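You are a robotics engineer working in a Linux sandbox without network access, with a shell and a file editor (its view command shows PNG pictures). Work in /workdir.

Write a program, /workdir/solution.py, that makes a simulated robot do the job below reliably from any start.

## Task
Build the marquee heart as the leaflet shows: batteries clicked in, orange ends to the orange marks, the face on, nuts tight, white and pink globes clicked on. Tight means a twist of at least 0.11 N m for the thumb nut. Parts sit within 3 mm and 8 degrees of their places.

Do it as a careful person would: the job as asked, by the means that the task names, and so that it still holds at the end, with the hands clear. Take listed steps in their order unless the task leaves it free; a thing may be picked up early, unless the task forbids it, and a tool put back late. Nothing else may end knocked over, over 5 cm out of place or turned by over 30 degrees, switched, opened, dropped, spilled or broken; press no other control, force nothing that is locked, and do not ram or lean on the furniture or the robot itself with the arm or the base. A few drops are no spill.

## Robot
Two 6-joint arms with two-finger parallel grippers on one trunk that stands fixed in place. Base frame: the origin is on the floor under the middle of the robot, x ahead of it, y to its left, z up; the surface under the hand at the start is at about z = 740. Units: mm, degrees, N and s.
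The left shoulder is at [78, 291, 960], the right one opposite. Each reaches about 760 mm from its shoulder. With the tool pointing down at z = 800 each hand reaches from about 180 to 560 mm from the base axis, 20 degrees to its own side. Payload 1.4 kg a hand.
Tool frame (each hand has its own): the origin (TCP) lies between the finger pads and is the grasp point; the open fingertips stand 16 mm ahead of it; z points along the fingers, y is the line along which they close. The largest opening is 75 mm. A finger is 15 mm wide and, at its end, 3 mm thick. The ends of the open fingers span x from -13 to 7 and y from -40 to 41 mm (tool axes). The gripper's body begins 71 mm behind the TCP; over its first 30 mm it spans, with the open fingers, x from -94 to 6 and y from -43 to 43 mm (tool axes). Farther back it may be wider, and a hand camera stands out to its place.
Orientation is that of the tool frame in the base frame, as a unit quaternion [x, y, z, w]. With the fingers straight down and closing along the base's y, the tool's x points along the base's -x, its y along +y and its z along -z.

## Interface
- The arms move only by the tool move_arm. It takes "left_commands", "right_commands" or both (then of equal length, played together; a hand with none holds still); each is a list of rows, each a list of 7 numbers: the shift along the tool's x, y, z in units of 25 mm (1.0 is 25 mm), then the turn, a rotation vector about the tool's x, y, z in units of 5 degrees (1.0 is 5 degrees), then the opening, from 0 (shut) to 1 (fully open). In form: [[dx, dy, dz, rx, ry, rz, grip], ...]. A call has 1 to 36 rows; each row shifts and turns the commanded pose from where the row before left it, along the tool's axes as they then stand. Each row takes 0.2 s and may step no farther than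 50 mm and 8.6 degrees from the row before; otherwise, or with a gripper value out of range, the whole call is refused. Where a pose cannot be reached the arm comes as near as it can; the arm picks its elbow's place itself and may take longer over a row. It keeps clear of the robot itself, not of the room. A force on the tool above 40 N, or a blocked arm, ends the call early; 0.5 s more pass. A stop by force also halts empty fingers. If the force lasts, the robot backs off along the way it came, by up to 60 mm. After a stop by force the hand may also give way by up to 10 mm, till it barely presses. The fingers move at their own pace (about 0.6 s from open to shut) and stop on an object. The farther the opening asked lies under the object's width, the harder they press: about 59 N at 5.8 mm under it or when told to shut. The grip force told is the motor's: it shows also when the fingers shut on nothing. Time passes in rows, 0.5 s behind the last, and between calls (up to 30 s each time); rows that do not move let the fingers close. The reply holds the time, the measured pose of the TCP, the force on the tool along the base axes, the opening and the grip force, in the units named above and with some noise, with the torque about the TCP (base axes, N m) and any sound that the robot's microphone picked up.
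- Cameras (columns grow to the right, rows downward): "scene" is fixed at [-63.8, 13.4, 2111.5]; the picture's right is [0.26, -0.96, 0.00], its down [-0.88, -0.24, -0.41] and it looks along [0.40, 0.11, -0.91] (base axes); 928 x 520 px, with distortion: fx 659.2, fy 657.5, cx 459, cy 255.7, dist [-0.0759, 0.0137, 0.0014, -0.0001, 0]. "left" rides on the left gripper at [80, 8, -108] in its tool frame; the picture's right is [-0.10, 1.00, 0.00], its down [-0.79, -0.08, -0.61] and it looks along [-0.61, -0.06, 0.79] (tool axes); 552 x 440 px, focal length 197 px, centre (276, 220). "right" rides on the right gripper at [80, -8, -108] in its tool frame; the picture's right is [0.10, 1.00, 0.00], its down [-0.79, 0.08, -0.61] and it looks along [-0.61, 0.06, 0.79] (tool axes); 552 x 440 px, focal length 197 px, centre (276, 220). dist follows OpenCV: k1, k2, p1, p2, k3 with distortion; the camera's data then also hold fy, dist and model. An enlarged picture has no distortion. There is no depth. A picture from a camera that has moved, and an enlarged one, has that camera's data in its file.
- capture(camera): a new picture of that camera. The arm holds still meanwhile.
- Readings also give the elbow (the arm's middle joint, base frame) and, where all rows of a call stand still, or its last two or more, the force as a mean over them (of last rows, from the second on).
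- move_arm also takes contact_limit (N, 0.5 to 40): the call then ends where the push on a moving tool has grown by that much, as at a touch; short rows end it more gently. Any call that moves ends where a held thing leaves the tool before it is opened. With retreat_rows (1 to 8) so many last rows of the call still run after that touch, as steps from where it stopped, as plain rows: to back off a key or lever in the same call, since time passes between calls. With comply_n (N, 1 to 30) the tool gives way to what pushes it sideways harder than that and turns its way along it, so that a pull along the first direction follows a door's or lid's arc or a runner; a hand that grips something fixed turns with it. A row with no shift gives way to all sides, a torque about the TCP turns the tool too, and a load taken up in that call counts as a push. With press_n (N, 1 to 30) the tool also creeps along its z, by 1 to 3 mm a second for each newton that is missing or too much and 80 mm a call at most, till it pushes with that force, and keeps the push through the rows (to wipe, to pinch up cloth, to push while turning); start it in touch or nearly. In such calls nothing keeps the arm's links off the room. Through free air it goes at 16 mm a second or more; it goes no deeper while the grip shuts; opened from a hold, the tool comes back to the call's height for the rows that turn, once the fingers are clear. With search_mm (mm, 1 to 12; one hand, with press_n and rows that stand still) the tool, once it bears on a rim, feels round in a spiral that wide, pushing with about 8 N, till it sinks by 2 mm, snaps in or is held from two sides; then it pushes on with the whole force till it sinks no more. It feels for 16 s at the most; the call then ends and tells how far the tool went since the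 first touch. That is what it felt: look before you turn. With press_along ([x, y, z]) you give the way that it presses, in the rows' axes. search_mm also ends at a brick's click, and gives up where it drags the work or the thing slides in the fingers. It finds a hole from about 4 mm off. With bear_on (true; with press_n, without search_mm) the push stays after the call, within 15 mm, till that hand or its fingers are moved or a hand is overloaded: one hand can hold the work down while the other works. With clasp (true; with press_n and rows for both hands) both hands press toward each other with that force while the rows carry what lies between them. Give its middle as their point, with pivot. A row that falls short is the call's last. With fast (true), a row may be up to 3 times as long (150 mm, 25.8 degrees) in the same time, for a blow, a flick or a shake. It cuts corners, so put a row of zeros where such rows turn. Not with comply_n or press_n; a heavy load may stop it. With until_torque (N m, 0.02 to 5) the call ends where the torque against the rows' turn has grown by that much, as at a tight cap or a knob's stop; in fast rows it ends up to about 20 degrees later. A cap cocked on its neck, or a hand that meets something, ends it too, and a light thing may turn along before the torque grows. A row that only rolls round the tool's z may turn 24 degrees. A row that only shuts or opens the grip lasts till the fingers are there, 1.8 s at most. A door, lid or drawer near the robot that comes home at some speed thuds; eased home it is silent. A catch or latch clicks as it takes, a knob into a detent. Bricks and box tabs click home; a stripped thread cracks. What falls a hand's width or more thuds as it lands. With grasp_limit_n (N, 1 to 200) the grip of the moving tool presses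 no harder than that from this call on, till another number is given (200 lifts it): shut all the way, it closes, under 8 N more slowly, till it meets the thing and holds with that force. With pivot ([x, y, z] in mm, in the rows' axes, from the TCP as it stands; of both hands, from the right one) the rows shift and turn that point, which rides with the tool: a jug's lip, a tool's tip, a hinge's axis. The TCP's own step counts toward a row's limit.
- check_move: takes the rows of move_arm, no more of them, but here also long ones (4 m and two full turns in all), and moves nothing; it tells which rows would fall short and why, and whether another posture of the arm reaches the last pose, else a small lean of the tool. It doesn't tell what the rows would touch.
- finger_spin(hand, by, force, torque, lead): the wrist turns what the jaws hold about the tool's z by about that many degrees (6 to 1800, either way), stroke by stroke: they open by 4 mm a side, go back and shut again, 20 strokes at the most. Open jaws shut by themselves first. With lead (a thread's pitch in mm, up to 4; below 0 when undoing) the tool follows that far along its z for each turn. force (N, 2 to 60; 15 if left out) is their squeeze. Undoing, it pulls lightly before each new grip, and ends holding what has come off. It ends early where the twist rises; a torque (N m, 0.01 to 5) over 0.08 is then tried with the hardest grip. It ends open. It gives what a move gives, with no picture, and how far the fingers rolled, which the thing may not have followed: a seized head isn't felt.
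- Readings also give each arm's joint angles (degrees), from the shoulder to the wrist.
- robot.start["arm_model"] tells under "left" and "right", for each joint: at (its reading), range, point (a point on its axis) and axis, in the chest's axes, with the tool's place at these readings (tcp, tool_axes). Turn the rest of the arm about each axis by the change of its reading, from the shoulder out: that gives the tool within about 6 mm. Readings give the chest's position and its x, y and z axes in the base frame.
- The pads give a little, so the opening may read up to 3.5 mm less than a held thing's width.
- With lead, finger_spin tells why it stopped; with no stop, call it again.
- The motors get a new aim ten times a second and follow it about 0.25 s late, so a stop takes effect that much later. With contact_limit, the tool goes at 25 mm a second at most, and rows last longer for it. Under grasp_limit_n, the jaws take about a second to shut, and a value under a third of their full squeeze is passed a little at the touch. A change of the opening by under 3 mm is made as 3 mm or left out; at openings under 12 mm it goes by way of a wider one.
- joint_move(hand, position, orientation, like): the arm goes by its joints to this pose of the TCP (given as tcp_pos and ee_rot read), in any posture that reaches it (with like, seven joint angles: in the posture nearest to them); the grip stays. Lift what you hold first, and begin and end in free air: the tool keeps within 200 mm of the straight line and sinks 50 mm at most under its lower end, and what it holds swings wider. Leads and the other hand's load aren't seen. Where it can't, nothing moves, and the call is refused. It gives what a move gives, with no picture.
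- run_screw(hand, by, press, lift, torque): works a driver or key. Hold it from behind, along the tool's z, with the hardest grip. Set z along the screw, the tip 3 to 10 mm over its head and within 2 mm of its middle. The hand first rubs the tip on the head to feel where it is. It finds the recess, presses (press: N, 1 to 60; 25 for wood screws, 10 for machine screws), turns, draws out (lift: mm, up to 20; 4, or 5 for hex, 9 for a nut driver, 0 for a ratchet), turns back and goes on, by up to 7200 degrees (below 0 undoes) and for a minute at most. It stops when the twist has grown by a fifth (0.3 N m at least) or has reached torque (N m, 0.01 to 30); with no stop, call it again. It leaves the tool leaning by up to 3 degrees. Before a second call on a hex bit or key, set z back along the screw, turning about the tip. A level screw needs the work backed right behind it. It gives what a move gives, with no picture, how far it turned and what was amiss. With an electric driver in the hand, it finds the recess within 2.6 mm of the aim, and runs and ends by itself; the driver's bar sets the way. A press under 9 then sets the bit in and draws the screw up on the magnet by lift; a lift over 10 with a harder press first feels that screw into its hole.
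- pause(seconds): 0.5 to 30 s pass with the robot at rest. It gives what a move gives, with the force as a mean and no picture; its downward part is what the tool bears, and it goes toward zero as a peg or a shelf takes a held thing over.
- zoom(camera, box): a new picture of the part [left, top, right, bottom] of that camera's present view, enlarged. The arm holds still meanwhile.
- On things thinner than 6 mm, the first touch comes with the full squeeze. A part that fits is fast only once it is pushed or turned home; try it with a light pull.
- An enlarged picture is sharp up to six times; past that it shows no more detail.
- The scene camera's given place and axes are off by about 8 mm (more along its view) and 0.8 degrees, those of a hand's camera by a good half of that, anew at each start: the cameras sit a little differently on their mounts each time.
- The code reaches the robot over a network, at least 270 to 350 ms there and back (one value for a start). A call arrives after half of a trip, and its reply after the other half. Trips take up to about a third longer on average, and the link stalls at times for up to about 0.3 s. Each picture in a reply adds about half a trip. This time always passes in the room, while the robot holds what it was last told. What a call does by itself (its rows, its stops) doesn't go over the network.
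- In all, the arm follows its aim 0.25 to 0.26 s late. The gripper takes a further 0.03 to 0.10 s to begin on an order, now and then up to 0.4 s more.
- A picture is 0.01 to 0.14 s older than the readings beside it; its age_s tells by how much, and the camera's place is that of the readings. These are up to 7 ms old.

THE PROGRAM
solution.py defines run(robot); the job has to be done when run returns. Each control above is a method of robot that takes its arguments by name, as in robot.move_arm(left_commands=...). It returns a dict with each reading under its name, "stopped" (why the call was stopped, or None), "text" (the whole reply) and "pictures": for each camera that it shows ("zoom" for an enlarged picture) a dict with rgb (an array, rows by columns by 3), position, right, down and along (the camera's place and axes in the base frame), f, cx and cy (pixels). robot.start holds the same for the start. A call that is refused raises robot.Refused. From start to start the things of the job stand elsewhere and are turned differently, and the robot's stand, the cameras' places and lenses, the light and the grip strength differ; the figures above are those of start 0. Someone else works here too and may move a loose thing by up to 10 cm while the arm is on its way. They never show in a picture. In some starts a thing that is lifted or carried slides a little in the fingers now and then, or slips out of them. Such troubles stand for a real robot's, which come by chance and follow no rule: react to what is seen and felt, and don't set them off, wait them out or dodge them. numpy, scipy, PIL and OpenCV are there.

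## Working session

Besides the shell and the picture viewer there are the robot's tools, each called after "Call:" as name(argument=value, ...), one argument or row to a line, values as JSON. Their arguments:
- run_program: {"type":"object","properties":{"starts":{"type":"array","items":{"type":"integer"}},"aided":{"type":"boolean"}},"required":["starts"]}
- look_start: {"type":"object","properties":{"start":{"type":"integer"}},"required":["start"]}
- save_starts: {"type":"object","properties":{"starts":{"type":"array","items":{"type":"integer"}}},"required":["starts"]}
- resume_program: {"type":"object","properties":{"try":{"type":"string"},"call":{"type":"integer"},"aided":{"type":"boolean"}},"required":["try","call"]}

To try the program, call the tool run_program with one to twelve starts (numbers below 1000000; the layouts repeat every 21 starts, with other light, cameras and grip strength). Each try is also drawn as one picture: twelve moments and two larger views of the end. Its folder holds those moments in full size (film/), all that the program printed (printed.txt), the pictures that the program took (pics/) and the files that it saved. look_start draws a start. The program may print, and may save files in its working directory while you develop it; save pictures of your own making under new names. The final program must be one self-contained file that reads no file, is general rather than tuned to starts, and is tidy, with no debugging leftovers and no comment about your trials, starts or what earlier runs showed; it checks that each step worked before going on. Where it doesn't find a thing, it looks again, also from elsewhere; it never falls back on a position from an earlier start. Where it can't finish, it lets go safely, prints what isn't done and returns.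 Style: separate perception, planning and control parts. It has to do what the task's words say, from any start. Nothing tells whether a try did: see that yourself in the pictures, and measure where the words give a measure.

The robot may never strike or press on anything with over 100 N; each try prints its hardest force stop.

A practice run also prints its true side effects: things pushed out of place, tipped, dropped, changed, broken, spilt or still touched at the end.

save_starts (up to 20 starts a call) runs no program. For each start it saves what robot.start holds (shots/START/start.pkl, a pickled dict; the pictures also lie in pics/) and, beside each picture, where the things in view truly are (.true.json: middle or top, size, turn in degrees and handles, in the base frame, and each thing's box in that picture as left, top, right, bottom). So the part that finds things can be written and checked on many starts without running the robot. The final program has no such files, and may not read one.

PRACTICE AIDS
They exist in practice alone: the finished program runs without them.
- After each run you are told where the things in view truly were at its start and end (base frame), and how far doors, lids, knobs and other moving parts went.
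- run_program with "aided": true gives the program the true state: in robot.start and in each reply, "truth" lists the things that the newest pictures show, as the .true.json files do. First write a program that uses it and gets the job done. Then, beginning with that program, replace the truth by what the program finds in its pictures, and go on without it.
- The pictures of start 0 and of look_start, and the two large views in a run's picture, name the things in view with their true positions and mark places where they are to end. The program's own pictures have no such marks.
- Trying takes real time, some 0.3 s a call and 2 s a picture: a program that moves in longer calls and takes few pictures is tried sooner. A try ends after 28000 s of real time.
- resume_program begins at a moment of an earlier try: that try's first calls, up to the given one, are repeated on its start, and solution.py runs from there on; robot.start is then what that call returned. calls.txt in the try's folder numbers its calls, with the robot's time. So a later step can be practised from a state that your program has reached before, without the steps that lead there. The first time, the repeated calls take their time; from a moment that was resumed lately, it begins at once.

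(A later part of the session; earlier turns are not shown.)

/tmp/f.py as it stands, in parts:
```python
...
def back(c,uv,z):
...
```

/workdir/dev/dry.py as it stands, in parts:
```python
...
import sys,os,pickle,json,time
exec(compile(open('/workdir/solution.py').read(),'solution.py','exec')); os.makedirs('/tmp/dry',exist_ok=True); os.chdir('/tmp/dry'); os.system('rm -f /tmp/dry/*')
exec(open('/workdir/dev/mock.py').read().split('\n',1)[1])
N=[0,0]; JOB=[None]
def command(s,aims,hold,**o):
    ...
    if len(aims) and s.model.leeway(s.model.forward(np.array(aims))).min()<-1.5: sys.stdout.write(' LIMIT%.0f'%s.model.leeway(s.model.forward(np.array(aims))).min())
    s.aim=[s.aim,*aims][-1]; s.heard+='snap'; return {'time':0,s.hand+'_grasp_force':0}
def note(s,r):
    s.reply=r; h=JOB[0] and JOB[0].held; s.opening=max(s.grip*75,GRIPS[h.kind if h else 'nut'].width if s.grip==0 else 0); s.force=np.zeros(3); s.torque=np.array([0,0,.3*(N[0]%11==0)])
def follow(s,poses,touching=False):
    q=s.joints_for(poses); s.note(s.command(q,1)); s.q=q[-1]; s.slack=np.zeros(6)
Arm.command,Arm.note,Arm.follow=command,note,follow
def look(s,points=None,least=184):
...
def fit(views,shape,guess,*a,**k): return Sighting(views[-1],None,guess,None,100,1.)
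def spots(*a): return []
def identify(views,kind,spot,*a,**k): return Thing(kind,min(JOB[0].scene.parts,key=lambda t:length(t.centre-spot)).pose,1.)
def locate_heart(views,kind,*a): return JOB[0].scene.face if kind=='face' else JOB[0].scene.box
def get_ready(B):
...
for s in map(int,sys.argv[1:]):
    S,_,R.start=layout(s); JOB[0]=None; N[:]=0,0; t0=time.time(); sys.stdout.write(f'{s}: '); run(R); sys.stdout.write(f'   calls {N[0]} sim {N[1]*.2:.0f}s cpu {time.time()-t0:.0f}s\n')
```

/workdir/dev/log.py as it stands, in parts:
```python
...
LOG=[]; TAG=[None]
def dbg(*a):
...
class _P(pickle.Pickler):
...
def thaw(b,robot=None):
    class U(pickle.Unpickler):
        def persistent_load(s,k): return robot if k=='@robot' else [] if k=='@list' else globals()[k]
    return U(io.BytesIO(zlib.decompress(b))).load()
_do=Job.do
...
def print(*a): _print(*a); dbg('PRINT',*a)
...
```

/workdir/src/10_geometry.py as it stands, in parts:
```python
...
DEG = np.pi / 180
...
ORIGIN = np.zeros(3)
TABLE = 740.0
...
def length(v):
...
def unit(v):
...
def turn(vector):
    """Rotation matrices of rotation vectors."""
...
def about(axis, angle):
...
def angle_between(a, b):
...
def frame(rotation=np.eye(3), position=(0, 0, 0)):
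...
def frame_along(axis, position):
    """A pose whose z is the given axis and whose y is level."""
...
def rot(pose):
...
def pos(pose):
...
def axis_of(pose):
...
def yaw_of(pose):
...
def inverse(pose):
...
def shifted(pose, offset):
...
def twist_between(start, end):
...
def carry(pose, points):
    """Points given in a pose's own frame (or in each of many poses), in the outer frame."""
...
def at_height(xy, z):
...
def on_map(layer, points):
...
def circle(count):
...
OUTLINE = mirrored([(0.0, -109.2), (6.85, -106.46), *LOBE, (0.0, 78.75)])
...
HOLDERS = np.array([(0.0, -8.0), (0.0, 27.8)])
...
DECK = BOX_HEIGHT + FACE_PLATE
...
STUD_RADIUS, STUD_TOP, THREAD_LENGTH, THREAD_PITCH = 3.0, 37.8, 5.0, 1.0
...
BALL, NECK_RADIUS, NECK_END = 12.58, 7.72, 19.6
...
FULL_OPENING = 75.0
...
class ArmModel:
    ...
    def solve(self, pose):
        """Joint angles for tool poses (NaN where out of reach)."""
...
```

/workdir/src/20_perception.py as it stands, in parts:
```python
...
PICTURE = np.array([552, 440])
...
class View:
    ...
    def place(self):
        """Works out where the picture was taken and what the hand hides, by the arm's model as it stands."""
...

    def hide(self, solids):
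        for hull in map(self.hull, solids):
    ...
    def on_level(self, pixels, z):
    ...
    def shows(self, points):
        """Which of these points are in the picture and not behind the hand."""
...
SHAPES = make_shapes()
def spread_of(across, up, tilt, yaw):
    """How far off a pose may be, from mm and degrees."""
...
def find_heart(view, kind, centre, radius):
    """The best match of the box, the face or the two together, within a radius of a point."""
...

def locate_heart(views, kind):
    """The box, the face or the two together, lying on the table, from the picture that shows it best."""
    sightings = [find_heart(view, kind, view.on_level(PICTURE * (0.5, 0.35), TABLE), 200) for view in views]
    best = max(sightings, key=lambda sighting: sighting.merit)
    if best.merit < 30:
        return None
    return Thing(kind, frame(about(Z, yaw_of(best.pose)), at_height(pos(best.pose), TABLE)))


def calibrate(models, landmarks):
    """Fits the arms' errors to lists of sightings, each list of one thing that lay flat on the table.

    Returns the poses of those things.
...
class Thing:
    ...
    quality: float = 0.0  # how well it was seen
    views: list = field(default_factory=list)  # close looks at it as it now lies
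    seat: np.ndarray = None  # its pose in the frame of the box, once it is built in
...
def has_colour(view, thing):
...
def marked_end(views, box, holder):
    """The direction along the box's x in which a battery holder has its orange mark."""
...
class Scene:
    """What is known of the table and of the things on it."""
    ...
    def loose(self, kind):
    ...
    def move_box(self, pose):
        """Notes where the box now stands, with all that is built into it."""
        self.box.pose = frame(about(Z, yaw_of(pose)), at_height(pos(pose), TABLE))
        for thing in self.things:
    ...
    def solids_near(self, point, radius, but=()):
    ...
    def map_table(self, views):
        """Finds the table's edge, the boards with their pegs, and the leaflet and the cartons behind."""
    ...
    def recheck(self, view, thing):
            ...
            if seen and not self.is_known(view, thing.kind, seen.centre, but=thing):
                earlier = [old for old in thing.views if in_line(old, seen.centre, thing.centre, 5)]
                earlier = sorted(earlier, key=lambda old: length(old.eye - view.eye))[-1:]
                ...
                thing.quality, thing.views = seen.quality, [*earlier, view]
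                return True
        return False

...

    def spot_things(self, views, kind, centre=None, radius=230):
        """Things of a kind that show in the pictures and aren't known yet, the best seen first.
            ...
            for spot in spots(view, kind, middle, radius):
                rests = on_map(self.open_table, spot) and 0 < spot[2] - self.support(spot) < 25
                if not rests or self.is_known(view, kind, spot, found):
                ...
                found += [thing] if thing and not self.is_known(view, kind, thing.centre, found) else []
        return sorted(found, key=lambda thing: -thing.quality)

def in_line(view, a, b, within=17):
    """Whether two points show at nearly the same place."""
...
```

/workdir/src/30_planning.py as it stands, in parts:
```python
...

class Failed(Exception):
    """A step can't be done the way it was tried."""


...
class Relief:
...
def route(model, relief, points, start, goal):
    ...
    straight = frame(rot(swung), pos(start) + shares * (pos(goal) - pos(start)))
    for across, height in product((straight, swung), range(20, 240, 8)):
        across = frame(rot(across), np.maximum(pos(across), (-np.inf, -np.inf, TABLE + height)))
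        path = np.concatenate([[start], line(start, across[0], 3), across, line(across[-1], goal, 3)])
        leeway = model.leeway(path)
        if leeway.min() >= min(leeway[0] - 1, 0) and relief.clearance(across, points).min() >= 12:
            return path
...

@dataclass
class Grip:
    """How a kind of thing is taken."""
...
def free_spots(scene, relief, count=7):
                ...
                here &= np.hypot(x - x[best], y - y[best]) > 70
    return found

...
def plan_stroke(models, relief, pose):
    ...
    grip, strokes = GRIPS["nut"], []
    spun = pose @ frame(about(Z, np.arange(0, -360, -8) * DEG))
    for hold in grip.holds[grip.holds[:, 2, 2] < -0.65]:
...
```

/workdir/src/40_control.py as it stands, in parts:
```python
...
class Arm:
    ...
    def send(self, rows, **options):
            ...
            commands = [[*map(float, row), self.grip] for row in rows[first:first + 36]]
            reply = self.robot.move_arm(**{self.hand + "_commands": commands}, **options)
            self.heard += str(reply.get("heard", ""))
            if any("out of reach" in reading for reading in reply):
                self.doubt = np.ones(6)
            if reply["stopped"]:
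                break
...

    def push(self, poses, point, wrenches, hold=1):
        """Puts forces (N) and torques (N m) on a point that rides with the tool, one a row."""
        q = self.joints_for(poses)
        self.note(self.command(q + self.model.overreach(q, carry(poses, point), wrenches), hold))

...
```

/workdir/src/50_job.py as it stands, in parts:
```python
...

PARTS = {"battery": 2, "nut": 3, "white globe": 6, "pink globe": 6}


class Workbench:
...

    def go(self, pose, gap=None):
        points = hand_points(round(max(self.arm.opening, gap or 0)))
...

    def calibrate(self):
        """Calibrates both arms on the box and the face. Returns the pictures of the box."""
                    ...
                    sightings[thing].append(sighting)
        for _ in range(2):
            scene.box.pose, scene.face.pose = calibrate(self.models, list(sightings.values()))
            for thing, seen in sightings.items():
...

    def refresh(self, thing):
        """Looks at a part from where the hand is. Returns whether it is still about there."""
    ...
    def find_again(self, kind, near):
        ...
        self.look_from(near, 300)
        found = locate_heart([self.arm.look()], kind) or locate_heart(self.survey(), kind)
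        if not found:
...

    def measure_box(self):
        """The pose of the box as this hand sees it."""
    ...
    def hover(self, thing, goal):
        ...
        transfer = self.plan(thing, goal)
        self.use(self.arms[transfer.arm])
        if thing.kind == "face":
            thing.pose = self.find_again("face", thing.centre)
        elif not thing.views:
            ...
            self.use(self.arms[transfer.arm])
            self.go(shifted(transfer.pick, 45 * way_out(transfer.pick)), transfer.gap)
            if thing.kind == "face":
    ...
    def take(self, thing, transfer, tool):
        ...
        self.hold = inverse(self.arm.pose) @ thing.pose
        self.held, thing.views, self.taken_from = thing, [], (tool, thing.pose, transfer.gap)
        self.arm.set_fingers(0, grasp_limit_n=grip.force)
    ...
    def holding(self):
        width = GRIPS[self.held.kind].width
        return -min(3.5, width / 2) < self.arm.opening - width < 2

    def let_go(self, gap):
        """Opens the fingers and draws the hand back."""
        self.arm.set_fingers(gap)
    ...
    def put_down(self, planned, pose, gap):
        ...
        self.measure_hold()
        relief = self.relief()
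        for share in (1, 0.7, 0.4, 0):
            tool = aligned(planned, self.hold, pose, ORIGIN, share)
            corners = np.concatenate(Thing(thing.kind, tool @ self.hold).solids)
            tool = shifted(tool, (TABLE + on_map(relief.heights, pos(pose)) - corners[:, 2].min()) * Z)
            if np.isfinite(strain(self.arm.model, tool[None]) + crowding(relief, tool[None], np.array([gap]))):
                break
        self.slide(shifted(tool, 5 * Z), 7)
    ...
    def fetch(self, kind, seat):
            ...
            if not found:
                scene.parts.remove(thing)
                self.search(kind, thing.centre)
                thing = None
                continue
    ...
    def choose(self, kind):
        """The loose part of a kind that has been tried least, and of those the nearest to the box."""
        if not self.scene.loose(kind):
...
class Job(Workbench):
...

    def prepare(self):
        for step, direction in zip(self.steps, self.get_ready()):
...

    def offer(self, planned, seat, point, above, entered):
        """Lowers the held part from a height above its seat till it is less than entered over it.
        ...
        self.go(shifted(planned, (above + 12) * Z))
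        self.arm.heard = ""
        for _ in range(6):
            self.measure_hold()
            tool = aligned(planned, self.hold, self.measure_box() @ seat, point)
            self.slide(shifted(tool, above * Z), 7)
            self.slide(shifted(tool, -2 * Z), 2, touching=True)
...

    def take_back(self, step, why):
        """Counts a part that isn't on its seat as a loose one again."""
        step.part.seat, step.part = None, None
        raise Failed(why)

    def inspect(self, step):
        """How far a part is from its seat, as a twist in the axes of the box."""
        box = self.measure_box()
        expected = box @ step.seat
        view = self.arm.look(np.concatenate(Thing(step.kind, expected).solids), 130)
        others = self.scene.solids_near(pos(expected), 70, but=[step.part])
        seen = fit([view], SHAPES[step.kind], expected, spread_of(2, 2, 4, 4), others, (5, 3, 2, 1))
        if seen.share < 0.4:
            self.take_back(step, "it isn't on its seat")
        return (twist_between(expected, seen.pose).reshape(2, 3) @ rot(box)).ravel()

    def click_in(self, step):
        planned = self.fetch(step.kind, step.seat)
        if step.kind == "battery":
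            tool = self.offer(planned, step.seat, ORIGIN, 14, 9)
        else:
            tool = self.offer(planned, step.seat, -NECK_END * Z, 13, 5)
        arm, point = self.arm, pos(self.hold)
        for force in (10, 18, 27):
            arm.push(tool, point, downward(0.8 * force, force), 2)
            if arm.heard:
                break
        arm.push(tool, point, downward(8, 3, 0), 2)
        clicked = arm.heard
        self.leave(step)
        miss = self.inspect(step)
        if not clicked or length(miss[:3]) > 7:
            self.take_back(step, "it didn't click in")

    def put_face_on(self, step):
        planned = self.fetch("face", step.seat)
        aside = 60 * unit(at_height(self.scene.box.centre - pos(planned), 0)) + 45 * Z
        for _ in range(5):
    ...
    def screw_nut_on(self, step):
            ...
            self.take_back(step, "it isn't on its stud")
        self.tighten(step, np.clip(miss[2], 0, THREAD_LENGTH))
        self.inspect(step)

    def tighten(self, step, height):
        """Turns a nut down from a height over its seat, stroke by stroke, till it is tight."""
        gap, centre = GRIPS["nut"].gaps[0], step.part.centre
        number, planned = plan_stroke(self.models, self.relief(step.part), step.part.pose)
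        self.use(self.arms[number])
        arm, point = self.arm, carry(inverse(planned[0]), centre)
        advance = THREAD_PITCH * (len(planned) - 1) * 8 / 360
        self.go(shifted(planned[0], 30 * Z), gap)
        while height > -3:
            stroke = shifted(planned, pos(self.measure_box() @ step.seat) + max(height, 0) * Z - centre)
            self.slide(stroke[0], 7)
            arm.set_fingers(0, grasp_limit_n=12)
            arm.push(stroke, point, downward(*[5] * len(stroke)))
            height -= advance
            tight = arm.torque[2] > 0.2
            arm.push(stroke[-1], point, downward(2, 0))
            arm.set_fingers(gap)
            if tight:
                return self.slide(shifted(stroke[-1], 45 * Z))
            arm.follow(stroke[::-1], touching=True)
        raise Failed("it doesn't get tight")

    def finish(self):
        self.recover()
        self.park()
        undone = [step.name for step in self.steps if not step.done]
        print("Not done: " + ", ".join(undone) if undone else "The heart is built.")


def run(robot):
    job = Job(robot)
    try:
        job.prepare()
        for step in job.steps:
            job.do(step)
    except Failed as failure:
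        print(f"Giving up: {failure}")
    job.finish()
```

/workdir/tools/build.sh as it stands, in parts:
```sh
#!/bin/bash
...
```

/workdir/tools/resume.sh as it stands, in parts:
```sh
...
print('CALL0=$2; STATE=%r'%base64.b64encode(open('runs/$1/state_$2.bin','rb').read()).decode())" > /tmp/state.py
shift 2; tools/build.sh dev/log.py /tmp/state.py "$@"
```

```bash
cd /workdir && cat > /tmp/ed.py <<'E'
import sys; sys.path.insert(0,'/workdir/tools')
from rep import *
edit(PE,
('''def locate_heart(views, kind):''','''def calibrate('''),
'''def locate_heart(views, kind):
    """The pose of the box, the face or the two together, from the picture that shows it best (or None)."""
    sightings = [find_heart(view, kind, view.on_level(PICTURE * (0.5, 0.35), TABLE), 200) for view in views]
    best = max(sightings, key=lambda sighting: sighting.merit)
    return best.pose if best.merit > 30 else None


def flat_on_table(pose):
    return frame(about(Z, yaw_of(pose)), at_height(pos(pose), TABLE))


''',
'''        self.box.pose = frame(about(Z, yaw_of(pose)), at_height(pos(pose), TABLE))''','''        self.box.pose = flat_on_table(pose)''',
'''    views: list = field(default_factory=list)  # close looks at it as it now lies''','''    views: dict = field(default_factory=dict)  # close looks at it as it now lies, with where each showed it''',
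('''                earlier = [old for old in thing.views if in_line''','''                return True
        return False'''),
'''                earlier = [old for old, there in thing.views.items() if in_line(old, seen.centre, there, 6)
                           and angle_between(there - old.eye, seen.centre - view.eye) > 12 * DEG]
                if earlier:
                    old = max(earlier, key=lambda old: length(old.eye - view.eye))
                    old.bring_in_line(thing.views[old], view.eye, seen.centre)
                    seen = self.identify([old, view], thing.kind, seen.centre, thing) or seen
                thing.pose = fit([view], SHAPES[thing.kind], seen.pose, spread_of(2, 0.3, 0.3, 1), reaches=(2, 1)).pose
                thing.quality, thing.views[view] = seen.quality, thing.centre
''',
'''    def hide(self, solids):''','''    def bring_in_line(self, point, eye, other):
        """Shifts the camera so that its line of sight to a point meets that from an eye to another point."""
        across = unit(np.cross(point - self.eye, other - eye))
        self.camera = shifted(self.tool @ self.model.mount, across * (across @ (other - point)))
        self.eye = pos(self.camera)

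    def hide(self, solids):''',
('''    def spot_things(self''','''                rests = on_map'''),
'''    def spot_things(self, views, kind, centre=None):
        """Things of a kind that show in the pictures (round a point, if one is given) and aren't known yet."""
        found = []
        for view in views:
            middle = view.on_level(PICTURE * (0.5, 0.35), TABLE) if centre is None else centre
            candidates = spots(view, kind, at_height(middle, TABLE + 14), 230)
            if self.face.seat is not None:
                candidates += spots(view, kind, self.box.centre + (DECK + 12) * Z, 120)
            for spot in candidates:
''',
'''        return sorted(found, key=lambda thing: -thing.quality)''','''        return found''',
)
edit(C,
'''            reply = self.robot.move_arm(**{self.hand + "_commands": commands}, **options)
''','''            try:
                reply = self.robot.move_arm(**{self.hand + "_commands": commands}, **options)
            except self.robot.Refused as refusal:
                raise Failed(f"a move was refused: {refusal}")
''',
'''    def push(self, poses, point, wrenches, hold=1):''','''    def push(self, poses, point, wrenches, hold=1, **options):''',
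'''carry(poses, point), wrenches), hold))''','''carry(poses, point), wrenches), hold, **options))''',
)
edit(J,
'''PARTS = {"battery": 2, "nut": 3, "white globe": 6, "pink globe": 6}
''','''PARTS = {"battery": 2, "nut": 3, "white globe": 6, "pink globe": 6}
TIGHT = 0.15  # N m: the twist that the task asks for, with a margin
''',
('''        for _ in range(2):
            scene.box.pose, scene.face.pose = calibrate''','''    def refresh(self'''),
'''        for least in (0, 0.5, 0.55):
            if any(sum(s.view.model is model for s in sightings.get(scene.box, [])) < 5 for model in self.models):
                raise Failed("the box doesn't show well enough")
            for thing, pose in zip(list(sightings), calibrate(self.models, list(sightings.values()))):
                thing.pose, views = pose, [sighting.view for sighting in sightings.pop(thing)]
                for view in views:
                    view.place()
                    sighting = fit([view], SHAPES[thing.kind], pose, spread_of(3, 3, 1, 1))
                    if sighting.share > least:
                        sightings.setdefault(thing, []).append(sighting)
        return [sighting.view for sighting in sightings[scene.box]]

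    def get_ready(self):
        """Takes stock of the table. Returns the way in which each battery is to point."""
        self.scene = scene = Scene()
        for model in self.models:
            model.errors = np.zeros(len(model.SPREAD))
        views = self.survey()
        box, face = (locate_heart(views, kind) for kind in ("box", "face"))
        if box is None or face is None:
            raise Failed("the box and the face aren't both to be found")
        scene.box, scene.face = Thing("box", flat_on_table(box)), Thing("face", flat_on_table(face))
        scene.map_table(views)
        close_views = self.calibrate()
        for view in views:
            view.place()
        scene.map_table(views)
        for kind in PARTS:
            scene.parts += scene.spot_things(views, kind)
        return [marked_end(close_views, scene.box.pose, holder) for holder in HOLDERS]

    def look_from(self, point, distance, slant=0, away_from=()):
        """Brings the camera to view a point at a slant (degrees), and not along any of the given directions."""
        model = self.arm.model
        poses, sights = viewpoints(model, self.relief(), point, 150, (distance, 1.3 * distance, 1.7 * distance), 12)
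        if not len(poses):
            raise Failed("the place can't be looked at")
        costs = (2 * (angle_between(sights, -Z) - slant * DEG) ** 2 + length(pos(poses @ model.mount) - point) / distance
                 + 0.2 * length(model.solve(poses) - self.arm.q))
        for direction in away_from:
            costs += 4 * np.maximum(30 * DEG - angle_between(sights, direction), 0)
        self.go(poses[np.argmin(costs)], None if self.held else FULL_OPENING)

    def search(self, kind, near=None, tries=0):
        """Looks for the parts of a kind that are missing: round a point from three sides, then everywhere."""
        scene, views = self.scene, []
        for centre in (None,) if near is None else (near, near, near, None):
            if centre is None:
                views = self.survey()
            else:
                self.look_from(near, 260, 0, [near - view.eye for view in views])
                views += [self.arm.look(near + at_height(130 * circle(8), 0))]
            for thing in scene.spot_things(views, kind, centre):
                thing.tries = tries
                scene.parts.append(thing)
            if sum(part.kind == kind and part.quality > 0.6 for part in scene.parts) >= PARTS[kind]:
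                break

    def lose(self, thing, near):
        self.scene.parts.remove(thing)
        self.search(thing.kind, near, thing.tries)

''',
('''        found = locate_heart([self.arm.look()], kind) or''','''    def measure_box('''),
'''        pose = locate_heart([self.arm.look()], kind)
        if pose is None:
            arm, pose = self.arm, locate_heart(self.survey(), kind)
            self.use(arm)
        if pose is None:
            raise Failed(f"the {kind} isn't to be found")
        return flat_on_table(pose) if pose[2, 3] < TABLE + 5 and pose[2, 2] > np.cos(2.5 * DEG) else pose

''',
('''        self.use(self.arms[transfer.arm])
        if thing.kind == "face":
            thing.pose = self.find_again''','''            self.go(shifted(transfer.pick, 45 * way_out'''),
'''        self.use(self.arms[transfer.arm if transfer else int(thing.centre[1] < 0)])
        if thing.kind == "face":
            thing.pose = self.find_again("face", thing.centre)
        elif not thing.views:
            sights = [thing.axis - Z, -thing.axis - Z]
            if transfer:
                sights.append(thing.centre - pos(shifted(transfer.pick, 45 * Z) @ self.arm.model.mount))
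            self.look_from(thing.centre, 190, 38, sights)
            if not self.refresh(thing):
                return None
        for _ in range(4):
            transfer, expected = self.plan(thing, goal), thing.pose
            if not transfer:
                thing.views = {}
                raise Failed("no hand can get at it")
            self.use(self.arms[transfer.arm])
''',
'''thing, [], (tool''','''thing, {}, (tool''',
('''        width = GRIPS[self.held.kind].width''','''    def let_go('''),
'''        width = GRIPS[self.held.kind].width
        span = np.ptp(np.concatenate(Thing(self.held.kind, self.hold).solids)[:, 1])
        return max(width - 3.5, width / 2) < self.arm.opening < span + 2

''',
'''                scene.parts.remove(thing)
                self.search(kind, thing.centre)
''','''                self.lose(thing, thing.centre)
''',
('''        """The loose part of a kind that has been tried''','''@dataclass
class Step'''),
'''        """A loose part of a kind: by preference one that lies on the heart, is little tried, well seen and near."""
        scene = self.scene
        if not scene.loose(kind):
            self.search(kind)
        if not scene.loose(kind):
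            raise Failed("there is none to be found")
        thing = min(scene.loose(kind), key=lambda part: (part.centre[2] < TABLE + DECK, part.tries + (part.quality < 0.65),
                                                         length(part.centre - scene.box.centre)))
        thing.tries += 1
        return thing

    def recover(self):
        """After a failure: frees the hand, and finds again what has fallen or moved."""
        thing = self.held
        if thing:
            self.arm.set_fingers(0)
            if self.holding():
                self.slide(shifted(self.arm.pose, 25 * Z), 7)
                self.put_down(*self.taken_from)
            else:
                thing.pose = flat_on_table(self.arm.pose @ self.hold)
                self.let_go(max(self.arm.opening + 8, GRIPS[thing.kind].gaps.min()))
                if thing.kind != "face":
                    self.lose(thing, thing.centre + 14 * Z)
        if self.box_lost:
            self.scene.move_box(self.find_again(self.scene.box_looks, self.scene.box.centre))
            self.box_lost = False


''',
('''    def prepare(self):''','''    def offer('''),
'''    def persist(self, name, action, *arguments):
        """Tries an action till it works, and returns what it gives."""
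        for _ in range(self.ATTEMPTS):
            try:
                self.recover()
                return action(*arguments)
            except Failed as failure:
                print(f"{name}: {failure}")
        raise Failed(f"{name} didn't work in {self.ATTEMPTS} attempts")

    def prepare(self):
        for step, direction in zip(self.steps, self.persist("taking stock", self.get_ready)):
            step.seat = frame_along(direction, pos(step.seat))

    def do(self, step):
        action = {"face": self.put_face_on, "nut": self.screw_nut_on}.get(step.kind, self.click_in)
        self.persist(step.name, action, step)
        step.done = True

''',
'''        self.arm.heard = ""
        for _ in range(6):
            self.measure_hold()
            tool = aligned(planned, self.hold, self.measure_box() @ seat, point)
''','''        for _ in range(8):
            self.measure_hold()
            tool = aligned(planned, self.hold, self.measure_box() @ seat, point)
            if angle_between(axis_of(tool), axis_of(planned)) > 10 * DEG and not self.has_room(tool, self.arm.opening + 7):
                raise Failed("it has slid too far in the fingers")
''',
'''            if np.isfinite(strain(self.arm.model, tool[None]) + crowding(relief, tool[None], np.array([gap]))):
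''','''            if self.has_room(tool, gap):
''',
'''        relief = self.relief()
        for share in''','''        floor = TABLE + on_map(self.relief().heights, pos(pose))
        for share in''',
'''(TABLE + on_map(relief.heights, pos(pose)) - corners[:, 2].min())''','''(floor - corners[:, 2].min())''',
'''    def go(self, pose, gap=None):''','''    def has_room(self, tool, gap):
        cost = strain(self.arm.model, tool[None]) + crowding(self.relief(), tool[None], np.array([round(gap)]))
        return np.isfinite(cost[0])

    def go(self, pose, gap=None):''',
('''    def take_back(self''','''    def put_face_on('''),
'''    def take_back(self, step, why):
        """Counts a part that isn't on its seat as a loose one again."""
        step.part.seat, step.part = None, None
        raise Failed(why)

    def inspect(self, step):
        """How far a part is from its seat, as a twist in the axes of the box."""
        box = self.measure_box()
        expected = box @ step.seat
        view = self.arm.look(np.concatenate(Thing(step.kind, expected).solids), 130)
        others = self.scene.solids_near(pos(expected), 70, but=[step.part])
        seen = fit([view], SHAPES[step.kind], expected, spread_of(2, 2, 4, 4), others, (5, 3, 2, 1))
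        if seen.share < 0.4 and not has_colour(view, step.part):
            self.take_back(step, "it isn't on its seat")
        return (twist_between(expected, seen.pose).reshape(2, 3) @ rot(box)).ravel()

    def press(self, tool):
        """Presses the held part down, harder and harder, till it clicks. Returns whether it did."""
        arm, point = self.arm, pos(self.hold)
        for force in (10, 17, 23, 28, 32, 36):
            arm.push(tool, point, downward(force - 3, force), 2)
            if "snap" in arm.heard or length(arm.force) > 31:
                break
        arm.push(tool, point, downward(8, 3, 0), 2)
        return "snap" in arm.heard

    def click_in(self, step):
        if not step.part:
            planned = self.fetch(step.kind, step.seat)
            approach = (ORIGIN, 14, 9) if step.kind == "battery" else (-NECK_END * Z, 13, 5)
            self.arm.heard = ""
            if not any(self.press(self.offer(planned, step.seat, *approach)) for _ in range(2)):
                raise Failed("it doesn't click in")
            self.leave(step)
        self.inspect(step)

''',
('''    def put_face_on(self, step):''','''        aside = '''),'''    def lay_face_on(self, step):
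        planned = self.fetch("face", step.seat)
''',
'''        self.leave(step)
        self.look_from(step.part.centre, 230)
''','''        self.leave(step)

    def put_face_on(self, step):
        if not step.part:
            self.lay_face_on(step)
        self.look_from(step.part.centre, 230)
''',
('''        self.tighten(step, np.clip''',None),
'''        self.tighten(step, np.clip(miss[2], 0, THREAD_LENGTH))
        if self.inspect(step)[2] > 1.5:
            raise Failed("it is tight before it is down")

    def tighten(self, step, height):
        """Turns a nut down from a height over its seat, stroke by stroke, till it has twice been felt tight."""
        gap, centre = GRIPS["nut"].gaps[0], step.part.centre
        number, planned = plan_stroke(self.models, self.relief(step.part), step.part.pose)
        self.use(self.arms[number])
        point = carry(inverse(planned[0]), centre)
        self.go(shifted(planned[0], 30 * Z), gap)
        stops = 0
        try:
            while stops < 2:
                if height < -3:
                    raise Failed("it doesn't get tight")
                stroke = shifted(planned, pos(self.measure_box() @ step.seat) + max(height, 0) * Z - centre)
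                height -= THREAD_PITCH * (len(stroke) - 1) * STROKE_STEP / 360
                stops = stops + 1 if self.turn_nut(stroke, point, 12 if height > 0.3 else 40, gap) else 0
        finally:
            self.let_go(gap)

    def turn_nut(self, stroke, point, squeeze, gap):
        """One stroke and back. Returns whether the nut stood against it as a tight one does."""
        arm, tight = self.arm, False
        self.slide(stroke[0], 7)
        arm.set_fingers(0, grasp_limit_n=squeeze)
        try:
            arm.push(stroke, point, downward(*[5] * len(stroke)), until_torque=TIGHT)
        except Stopped as stop:
            if "torque" not in str(stop):
                raise
            tight = True
        reached = np.argmin(length(twist_between(stroke, arm.pose)[:, 3:]))
        arm.push(stroke[reached], point, downward(2, 0))
        arm.set_fingers(gap)
        arm.follow(stroke[reached::-1], touching=True)
        return tight

    def look_over(self):
        """A last look at the heart: a globe that is gone from its seat is to be done again."""
        self.look_from(self.scene.box.centre + DECK * Z, 260)
        self.measure_box()
        view = self.arm.look(carry(self.scene.box.pose, at_height(OUTLINE, DECK + NECK_END)))
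        for step in self.steps:
            if "globe" in step.kind and view.shows(step.part.centre) and not has_colour(view, step.part):
                step.part.seat, step.part, step.done = None, None, False

    def build(self):
        self.prepare()
        for _ in range(3):
            undone = [step for step in self.steps if not step.done]
            for step in undone:
                self.do(step)
            if undone:
                self.persist("the last look", self.look_over)

    def finish(self):
        """Puts back what is in the hand and takes the hand away."""
        self.persist("clearing the hands", self.park)


def run(robot):
    job = Job(robot)
    for stage in (job.build, job.finish):
        try:
            stage()
        except Failed as failure:
            print(f"Giving up: {failure}")
    undone = [step.name for step in job.steps if not step.done]
    print("Not done: " + ", ".join(undone) if undone else "The heart is built.")
''')
edit(PL,'np.arange(0, -360, -8) * DEG','np.arange(0, -360, -STROKE_STEP) * DEG',
'''

class Failed(Exception):''','''
STROKE_STEP = 8  # degrees from pose to pose when a nut is turned


class Failed(Exception):''')
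edit('dev/log.py','''        if isinstance(o,list) and o and isinstance(o[0],View): return '@list\'''','''        if isinstance(o,dict) and o and isinstance(next(iter(o)),View): return '@list\'''',
'''[] if k=='@list\'''','''{} if k=='@list\'''',
'''    return U(io.BytesIO(zlib.decompress(b))).load()''','''    j=U(io.BytesIO(zlib.decompress(b))).load()
    for t in j.scene.things: t.views={}
    return j''')
edit('dev/dry.py',"JOB[0].scene.face if kind=='face' else JOB[0].scene.box","(JOB[0].scene.face if kind=='face' else JOB[0].scene.box).pose",
"def identify(views,kind,spot,*a,**k): return Thing(kind,min(JOB[0].scene.parts,key=lambda t:length(t.centre-spot)).pose,1.)",
"Scene.identify=lambda s,views,kind,spot,*a,**k: Thing(kind,min(JOB[0].scene.parts,key=lambda t:length(t.centre-spot)).pose,1.)\ndef has_colour(*a): return True",
"s.heard+='snap'; return","s.heard+='snap'\n    if 'until_torque' in o:\n        N.append(0)\n        if len(N)%6>3: raise Stopped('torque')\n    return",
"N[:]=0,0","N[:]=0,0")
E
python /tmp/ed.py; cat > dev/e11.py <<'E'
def _nutyaw(s,tag):
    s.arm.look(); T=[t for t in LOG[-1]['reply'].get('truth') or [] if 'nut' in t['name'] or 'back' in t['name']]
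    dbg('TRUTH',tag,[(t['name'][:4],t['centre'],t['yaw']) for t in T if length(t['centre']-pos(s.arm.pose))<45 or 'back' in t['name']],'hand yaw %.0f'%(yaw_of(s.arm.pose)/DEG))
_turn=Job.turn_nut
def _turn2(s,*a): r=_turn(s,*a); _nutyaw(s,r); return r
Job.turn_nut=_turn2
_tighten=Job.tighten
def _t2(s,step,height):
    try: _tighten(s,step,height)
    except Failed as e: dbg('tighten failed',e)
    c=step.part.centre; n,planned=plan_stroke(s.models,s.relief(step.part),step.part.pose); s.use(s.arms[n]); A=s.arm; pt=carry(inverse(planned[0]),c); planned=planned[6:13]
    s.go(shifted(planned[0],30*Z),31)
    try:
      for g in (200,200):
        st=shifted(planned,pos(s.measure_box()@step.seat)-c); s.slide(st[0],7); dbg('GRIP',g); A.set_fingers(0,grasp_limit_n=g)
        A.push(st[0],pt,downward(4,8)); _nutyaw(s,0)
        for i in (1,2,4,6): A.push(st[i],pt,downward(8),0); _nutyaw(s,i)
        A.push(st[-1],pt,downward(3,0)); A.set_fingers(31); _nutyaw(s,'open')
      st=shifted(planned,pos(s.measure_box()@step.seat)-c); s.slide(st[0],7); _nutyaw(s,'before spin')
      r=A.robot.finger_spin(hand=A.hand,by=90,force=20,torque=0.2,lead=1); dbg('SPIN',r['text']); A.note(r); A.aim=A.q; A.doubt=np.ones(6); _nutyaw(s,'spin')
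    except Failed as e: A.set_fingers(31)
    s.slide(shifted(A.pose,40*Z))
Job.tighten=_t2
def main(robot):
    j=Job(robot); j.steps=j.steps[:4]; j.build(); j.finish()
E
tools/build.sh; OMP_NUM_THREADS=1 python dev/dry.py 2
```

```text
2: white globe 3: there is no free way
white globe 3: there is no free way
The heart is built.
   calls 813 sim 1393s cpu 109s
```

```bash
cd /workdir && tools/resume.sh 018_start2 199 dev/e11.py && ls -la solution.py
```

```text
-rw-r--r-- 1 agent agent 157962 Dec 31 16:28 solution.py
```

Call:
resume_program(
  try="018_start2",
  call=199,
  aided=true,
)

```text
start 2: the program ran to its end; ended at 1736 s after 590 calls; force stops 0; side effects: none; picture: runs/019_start2/film.png
truly, at the start (base frame, mm): heart back box middle [471.0, 162.0, 758.0], turned 88.0 degrees; red heart face middle [445.0, 503.0, 749.0], turned -81.0 degrees; white globe middle [329.0, -126.0, 755.0], turned -130.0 degrees; pink globe middle [339.0, -334.0, 752.0], turned 85.0 degrees; white globe middle [294.0, 107.0, 752.0], turned -135.0 degrees; pink globe middle [430.0, -21.0, 760.0], turned -161.0 degrees; white globe middle [245.0, 224.0, 752.0], turned -153.0 degrees; pink globe middle [259.0, -298.0, 752.0], turned 140.0 degrees; white globe middle [411.0, -260.0, 752.0], turned 45.0 degrees; pink globe middle [554.0, -19.0, 752.0], turned -71.0 degrees; white globe middle [228.0, 136.0, 752.0], turned -180.0 degrees; pink globe middle [550.0, -177.0, 752.0], turned -67.0 degrees; white globe middle [270.0, -133.0, 760.0], turned -104.0 degrees; pink globe middle [573.0, -107.0, 752.0], turned 71.0 degrees; battery middle [286.0, 19.0, 755.0], turned 0.0 degrees; battery middle [286.0, -25.0, 755.0], turned 0.0 degrees
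truly, at the end (base frame, mm): heart back box middle [510.0, 218.0, 758.0], turned -51.0 degrees; red heart face middle [510.0, 218.0, 775.0], turned -51.0 degrees; white globe middle [329.0, -127.0, 755.0], turned -129.0 degrees; pink globe middle [339.0, -334.0, 752.0], turned 85.0 degrees; white globe middle [294.0, 107.0, 752.0], turned -135.0 degrees; pink globe middle [430.0, -21.0, 760.0], turned -161.0 degrees; white globe middle [245.0, 224.0, 752.0], turned -153.0 degrees; pink globe middle [259.0, -298.0, 752.0], turned 140.0 degrees; white globe middle [411.0, -260.0, 752.0], turned 45.0 degrees; pink globe middle [554.0, -19.0, 752.0], turned -71.0 degrees; white globe middle [228.0, 136.0, 752.0], turned -180.0 degrees; pink globe middle [550.0, -177.0, 752.0], turned -67.0 degrees; white globe middle [270.0, -134.0, 760.0], turned -104.0 degrees; pink globe middle [573.0, -107.0, 752.0], turned 71.0 degrees; thumb nut middle [325.0, 192.0, 747.0], turned -174.0 degrees; thumb nut middle [486.0, 198.0, 777.0], turned 157.0 degrees
nut 1: the box isn't where it was
nut 1: the box isn't where it was
nut 1: the box isn't where it was
nut 1: the box isn't where it was
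```

```bash
cd /workdir; grep -vE "fingers|settle|push \[ *0\.? +0\.? +0" runs/019_start2/dbg.txt | sed -E 's/push \[ *[0-9.]+ +[0-9.]+ +(-?[0-9.]+)[^]]*\]/push \1/; s/ +/ /g; s/\.0([],)])/\1/g' | cut -c1-170 | awk '{n=substr($1,2)+0} n>=85 && n<=215' | head -70
```

```text
[85] push -5 off [-0.7 0.1 -2.5] F [ 4.9 -1.4 5.5] M [0.01 0.2 0.04] w 19.4
[89] TRUTH False [('hear', [471, 160, 758], 89)] hand yaw -123
[90] measure heart [ 0.47 -0.42 -1.02 -0.1 0.11 -0.14] q0.97 n226
[93] push -5 off [-1.7 1.5 -1.3] F [ 4.4 -1.4 5.2] M [0.01 0.05 0.02] w 19.7
[97] TRUTH False [('hear', [471, 161, 758], 89)] hand yaw -123
[98] measure heart [-0.82 0.81 -0.68 -0.11 0.12 0.15] q0.96 n217
[101] STOPPED stopped in row 20 (left hand): the torque grew by the amount asked; the commanded pose is now the measured one
[101] FAILED stopped in row 20 (left hand): the torque grew by the amount asked; the commanded pose is now the measured one < command push turn_nut _turn2 tighten _t2 scr
[105] TRUTH True [('hear', [470, 160, 758], 89)] hand yaw -124
[106] measure heart [-0.47 -0.32 -0.48 -0.2 0.05 0.21] q0.98 n216
[109] push -5 off [-1.2 1.8 -3.4] F [0.1 0. 3.7] M [-0.08 -0.17 0.05] w 19.4
[113] TRUTH False [('hear', [470, 161, 758], 90)] hand yaw -123
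[114] measure heart [-0.87 0.52 -0.87 -0.16 0.11 0.17] q0.98 n212
[117] push -5 off [0. 1.6 0.9] F [ 6.3 -2.5 6.1] M [0.02 0.07 0.06] w 19.4
[121] TRUTH False [('hear', [470, 161, 758], 90)] hand yaw -124
[122] measure heart [ 0.24 -0.09 -0.91 -0.14 0.12 -0.01] q0.97 n219
[125] push -5 off [ 0.5 2.8 -3.2] F [ 3.4 -1.8 5.1] M [ 0.01 -0.1 0.25] w 20.0
[129] TRUTH False [('hear', [471, 160, 758], 89)] hand yaw -124
[130] measure heart [ 0.76 -0.36 -0.96 -0.1 0.06 -0.35] q0.98 n217
[133] push -5 off [-1.3 3.5 -3.4] F [ 3.2 -1.7 5.3] M [ 0.08 -0.12 0.26] w 20.0
[137] TRUTH False [('hear', [470, 161, 758], 89)] hand yaw -123
[137] FAILED it doesn't get tight < tighten _t2 screw_nut_on persist do _do2 build main run <module>
[139] tighten failed it doesn't get tight
[141] measure heart [-0.03 0.05 -0.94 -0.16 0.26 0.06] q1.00 n189
[142] GRIP 200
[144] push -8 off [-0.4 1.7 -0.7] F [-4.1 1.3 7.6] M [-0.07 -0.23 0.01] w 19.2
[145] TRUTH 0 [('hear', [470, 161, 758], 90)] hand yaw -170
[146] push -8 off [-0.1 1.3 -1.1] F [-7.7 1.2 8. ] M [ 0.05 -0.13 0.49] w 19.4
[147] TRUTH 1 [('hear', [470, 161, 758], 90)] hand yaw -176
[148] push -8 off [-0.3 1.5 -1.3] F [-4.6 0. 7.1] M [0.12 0.03 0.45] w 19.7
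[149] TRUTH 2 [('hear', [470, 161, 758], 90)] hand yaw 176
[150] push -8 off [-0.5 1.8 -2. ] F [ 0.8 -0.1 6.5] M [ 0.01 -0.02 0.15] w 19.4
[151] TRUTH 4 [('hear', [470, 161, 758], 90)] hand yaw 159
[152] push -8 off [-0.9 0.6 -2.6] F [-5.4 0.3 6.2] M [ 0.1 -0.15 0.39] w 19.7
[153] TRUTH 6 [('hear', [470, 161, 758], 90)] hand yaw 144
[156] TRUTH open [('hear', [470, 161, 758], 90)] hand yaw 142
[157] measure heart [-0.36 1.04 -1.16 0.1 0.18 0.06] q0.99 n189
[159] GRIP 200
[161] push -8 off [-2. 1.6 -0.3] F [-1.7 1.6 8.9] M [-0.06 -0.04 -0.02] w 19.4
[162] TRUTH 0 [('hear', [470, 162, 758], 90)] hand yaw -171
[163] push -8 off [-1.2 2.1 -0.6] F [ 0.9 -0.1 7.4] M [0.01 0.03 0.35] w 19.2
[164] TRUTH 1 [('hear', [470, 162, 758], 90)] hand yaw -176
[165] push -8 off [-0.7 2. -0.7] F [ 1. -1.6 7.1] M [0.11 0. 0.43] w 19.7
[166] TRUTH 2 [('hear', [470, 162, 758], 90)] hand yaw 176
[167] push -8 off [-0.9 1.9 -1.7] F [ 0.7 -1.5 8.1] M [ 0.18 -0.05 0.13] w 19.4
[168] TRUTH 4 [('hear', [470, 162, 758], 90)] hand yaw 159
[169] push -8 off [-0.4 1.2 -2.7] F [-3.1 -1.1 6.5] M [ 0.03 -0.1 0.37] w 19.7
[170] TRUTH 6 [('hear', [470, 162, 758], 90)] hand yaw 144
[173] TRUTH open [('hear', [470, 162, 758], 90)] hand yaw 143
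[174] measure heart [-0.2 0.14 -1.33 -0.03 0.27 0.18] q0.99 n188
[177] TRUTH before spin [('hear', [470, 162, 758], 90)] hand yaw -170
[178] STOPPED the twist at the wrist rose to the torque asked for
[178] SPIN time: 786.9
[179] TRUTH spin [('hear', [472, 168, 758], 77)] hand yaw 165
[181] measure heart [ 2.22 -1.93 1.17 -0.01 -0.06 -1.77] q0.08 n221
[181] FAILED the box isn't where it was < measure_box inspect screw_nut_on persist do _do2 build main run
[181] PRINT nut 1: the box isn't where it was
[184] measure heart [ 0.35 0.21 -0.67 -0.06 0.13 0.03] q1.00 n274
[185] inspect [-0.1 -0.1 0.3 -1.7 -0.6 0. ] 
[187] measure heart [ 0.23 -0.76 -0.69 -0.15 0.13 0.13] q0.97 n243
[190] push -5 off [-0.6 2.1 -3.7] F [ 1. -0.8 4.8] M [-0.02 -0.15 0.16] w 19.7
[194] TRUTH False [('hear', [473, 168, 758], 77)] hand yaw -118
[195] measure heart [ 0.41 -0.27 -0.56 -0.18 0.05 -0.07] q0.97 n228
[198] push -5 off [-1.4 2.3 -3.6] F [ 2.4 -0.9 4.9] M [-0.04 -0.15 0.17] w 20.0
[202] TRUTH False [('hear', [473, 168, 758], 77)] hand yaw -118
[203] measure heart [ 0.15 0.05 -0.78 -0.19 0.05 -0.02] q0.96 n226
[206] push -5 off [-1.2 2.1 -3.5] F [0.2 0.2 4.3] M [-0.04 -0.16 0.22] w 20.0
[210] TRUTH False [('hear', [473, 167, 758], 77)] hand yaw -118
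[211] measure heart [ 0.25 -0.34 -0.86 -0.2 0.05 -0.11] q0.97 n226
[214] push -5 off [-1. 2.5 -3.6] F [-0.4 -1. 4.4] M [-0.02 -0.2 0.19] w 20.0
```

```bash
cd /workdir; grep -E "TRUTH (before spin|spin|0)|SOUND|STOPPED" runs/019_start2/dbg.txt | sed -E 's/hand yaw.*//' | cut -c1-90 | tail -28; grep -E "push \[ *0\.? +0\.? +-5" runs/019_start2/dbg.txt | sed -E 's/.*M \[ *[-0-9.]+ +[-0-9.]+ +([-0-9.]+) *\].*/\1/' | tr '\n' ' '
```

```text
[162] TRUTH 0 [('hear', [470.0, 162.0, 758.0], 90.0)] 
[177] TRUTH before spin [('hear', [470.0, 162.0, 758.0], 90.0)] 
[178] STOPPED the twist at the wrist rose to the torque asked for
[179] TRUTH spin [('hear', [472.0, 168.0, 758.0], 77.0)] 
[222] STOPPED stopped in row 20 (left hand): the torque grew by the amount asked; the comm
[238] STOPPED stopped in row 19 (left hand): the torque grew by the amount asked; the comm
[258] TRUTH 0 [('hear', [472.0, 167.0, 758.0], 78.0)] 
[275] TRUTH 0 [('hear', [472.0, 168.0, 758.0], 78.0)] 
[290] TRUTH before spin [('hear', [472.0, 169.0, 758.0], 78.0)] 
[291] STOPPED the twist at the wrist rose to the torque asked for
[292] TRUTH spin [('hear', [478.0, 177.0, 758.0], 56.0)] 
[319] STOPPED stopped in row 20 (left hand): the held thing left the tool; the commanded p
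[327] TRUTH 0 [('hear', [479.0, 188.0, 758.0], 47.0)] 
[344] TRUTH 0 [('hear', [479.0, 189.0, 758.0], 47.0)] 
[359] TRUTH before spin [('hear', [479.0, 189.0, 758.0], 47.0)] 
[360] STOPPED the twist at the wrist rose to the torque asked for
[361] TRUTH spin [('hear', [495.0, 196.0, 758.0], 9.0)] 
[428] STOPPED stopped in row 21 (left hand): the torque grew by the amount asked; the comm
[440] TRUTH 0 [('hear', [495.0, 200.0, 758.0], 3.0)] 
[457] TRUTH 0 [('hear', [494.0, 201.0, 758.0], 3.0)] 
[472] TRUTH before spin [('hear', [494.0, 201.0, 758.0], 2.0)] 
[474] TRUTH spin [('hear', [510.0, 203.0, 758.0], -34.0)] 
[541] STOPPED stopped in row 21 (left hand): the held thing left the tool; the commanded p
[549] TRUTH 0 [('hear', [515.0, 215.0, 758.0], -48.0)] 
[566] TRUTH 0 [('hear', [514.0, 215.0, 758.0], -48.0)] 
[581] TRUTH before spin [('hear', [514.0, 215.0, 758.0], -48.0)] 
[582] STOPPED the twist at the wrist rose to the torque asked for
[583] TRUTH spin [('hear', [510.0, 218.0, 758.0], -51.0)] 
0.06 0.05 0.04 0.07 0.01 0.08 0.04 0.02 0.05 0.06 0.25 0.26 0.16 0.17 0.22 0.19 0.28 0.21 0.14 0.16 0.29 0.27 0.25 0.2 0.21 0.2 0.2 0.37 0.3 0.3 0.28 0.23 0.18 0.22 
```

```bash
cd /workdir
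cat > /tmp/ed.py <<'E'
import sys; sys.path.insert(0,'/workdir/tools')
from rep import *
edit(C,'''wrenches, hold=1, **options):''','''wrenches, hold=1):''','''wrenches), hold, **options))''','''wrenches), hold))''')
edit(J,
('''        point = carry(inverse(planned[0]), centre)
        self.go(shifted(planned[0], 30''','''    def look_over('''),
'''        arm, point = self.arm, carry(inverse(planned[0]), centre)
        self.go(shifted(planned[0], 20 * Z), gap)
        friction, stops = self.twist(shifted(planned[:3], 20 * Z), point, 0), 0
        try:
            while stops < 2:
                if height < -6:
                    raise Failed("it doesn't get tight")
                stroke = shifted(planned, pos(self.measure_box() @ step.seat) + max(height, 0) * Z - centre)
                height -= THREAD_PITCH * (len(stroke) - 1) * STROKE_STEP / 360
                squeeze, press = (12, 5) if height > 0.3 else (28, 8) if height > -4 else (45, 12)
                self.slide(stroke[0], 7)
                arm.set_fingers(0, grasp_limit_n=squeeze)
                if self.twist(stroke[:3], point, press) - friction > TIGHT:
                    stops, stroke = stops + 1, stroke[:3]
                else:
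                    stops = 0
                    self.twist(stroke[3:], point, press)
                arm.push(stroke[-1], point, downward(2, 0))
                arm.set_fingers(gap)
                arm.follow(stroke[::-1], touching=True)
        finally:
            self.let_go(gap)

    def twist(self, poses, point, press):
        """Turns the hand while it presses down. Returns the torque against a clockwise turn."""
        self.arm.push(poses, point, downward(*[press] * len(poses)))
        return self.arm.torque[2]

''')
edit('dev/dry.py',"s.heard+='snap'\n    if 'until_torque' in o:\n        N.append(0)\n        if len(N)%6>3: raise Stopped('torque')\n    return","s.heard+='snap'; s.lim=o.get('grasp_limit_n',getattr(s,'lim',0)); return",
".3*(N[0]%11==0)",".3*(s.grip==0 and s.lim>20)")
E
python /tmp/ed.py; tools/build.sh dev/log.py; OMP_NUM_THREADS=1 python dev/dry.py 2; grep -B6 -A1 "FAILED" /tmp/dry/dbg.txt | cut -c1-170 | head -24
```

```text
2: white globe 3: there is no free way
white globe 3: there is no free way
The heart is built.
   calls 753 sim 1228s cpu 88s
[0] measure heart [0. 0. 0. 0. 0. 0.] q1.00 n100
[0] inspect [0. 0. 0. 0. 0. 0.] 
[0] ===== white globe 3 call 0 t 0
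[0] plan white globe L pick [227.6 137.1 761. ] ax [ 0.01 -0.02 -1.  ] place [367.5 324.9 761.1] ax [ 0. -0. -1.] rest az 0
[0] refresh white globe True [228.  136.  752.5] ax [-0.35  0.94 -0.02] q1.00 1 
[0] plan white globe L pick [227.6 137.1 761. ] ax [ 0.01 -0.02 -1.  ] place [367.5 324.9 761.1] ax [ 0. -0. -1.] rest az 0
[0] FAILED there is no free way < route go hover fetch click_in persist do _do2 build run
[0] PRINT white globe 3: there is no free way
[0] plan white globe L pick [227.6 137.1 761. ] ax [ 0.01 -0.02 -1.  ] place [367.5 324.9 761.1] ax [ 0. -0. -1.] rest az 0
[0] plan white globe L pick [227.6 137.1 761. ] ax [ 0.01 -0.02 -1.  ] place [367.5 324.9 761.1] ax [ 0. -0. -1.] rest az 0
[0] FAILED there is no free way < route go hover fetch click_in persist do _do2 build run
[0] PRINT white globe 3: there is no free way
```

```bash
cd /workdir && cat > /tmp/ed.py <<'E'
import sys; sys.path.insert(0,'/workdir/tools')
from rep import *
edit(PL,
'''    for across, height in product((straight, swung), range(20, 240, 8)):
''','''    bowed = shifted(straight, 90 * np.sin(np.pi * shares) * X)
    for margin, across, height in product((12, 3), (straight, swung, bowed), range(20, 270, 8)):
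''',
'''relief.clearance(across, points).min() >= 12:''','''relief.clearance(across, points).min() >= margin:''')
E
python /tmp/ed.py; tools/build.sh dev/log.py; export OMP_NUM_THREADS=1; sed -i "s#/tmp/dry/\*#/tmp/dry%s/*'%sys.argv[1]+'#; s#'/tmp/dry',#'/tmp/dry'+sys.argv[1],#; s#chdir('/tmp/dry')#chdir('/tmp/dry'+sys.argv[1])#" dev/dry.py; python dev/dry.py 2 0 3 8 > /tmp/a.txt 2>&1 & python dev/dry.py 12 17 10 1 > /tmp/b.txt 2>&1; wait; cat /tmp/a.txt /tmp/b.txt | cut -c1-200
```

```text
2: The heart is built.
   calls 753 sim 1228s cpu 69s
0: The heart is built.
   calls 809 sim 1302s cpu 72s
3: The heart is built.
   calls 739 sim 1196s cpu 53s
8: The heart is built.
   calls 716 sim 1152s cpu 54s
12: battery 1: there is no free way
battery 1: there is no free way
battery 1: there is no free way
battery 1: there is no free way
battery 1: there is no free way
battery 1: there is no free way
Giving up: battery 1 didn't work in 6 attempts
clearing the hands: there is no free way
clearing the hands: there is no free way
clearing the hands: there is no free way
clearing the hands: there is no free way
clearing the hands: there is no free way
clearing the hands: there is no free way
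Giving up: clearing the hands didn't work in 6 attempts
Not done: battery 1, battery 2, the face, nut 1, nut 2, nut 3, white globe 1, white globe 2, white globe 3, white globe 4, white globe 5, white globe 6, pink globe 1, pink globe 2, pink globe 3, pink 
   calls 0 sim 0s cpu 8s
17: The heart is built.
   calls 697 sim 1149s cpu 47s
10: The heart is built.
   calls 772 sim 1246s cpu 64s
1: white globe 3: no hand can get at it
white globe 3: no hand can get at it
white globe 6: no hand can get at it
white globe 6: no hand can get at it
white globe 6: no hand can get at it
white globe 6: no hand can get at it
white globe 6: no hand can get at it
white globe 6: no hand can get at it
Giving up: white globe 6 didn't work in 6 attempts
Not done: white globe 6, pink globe 1, pink globe 2, pink globe 3, pink globe 4, pink globe 5, pink globe 6
   calls 444 sim 693s cpu 44s
```

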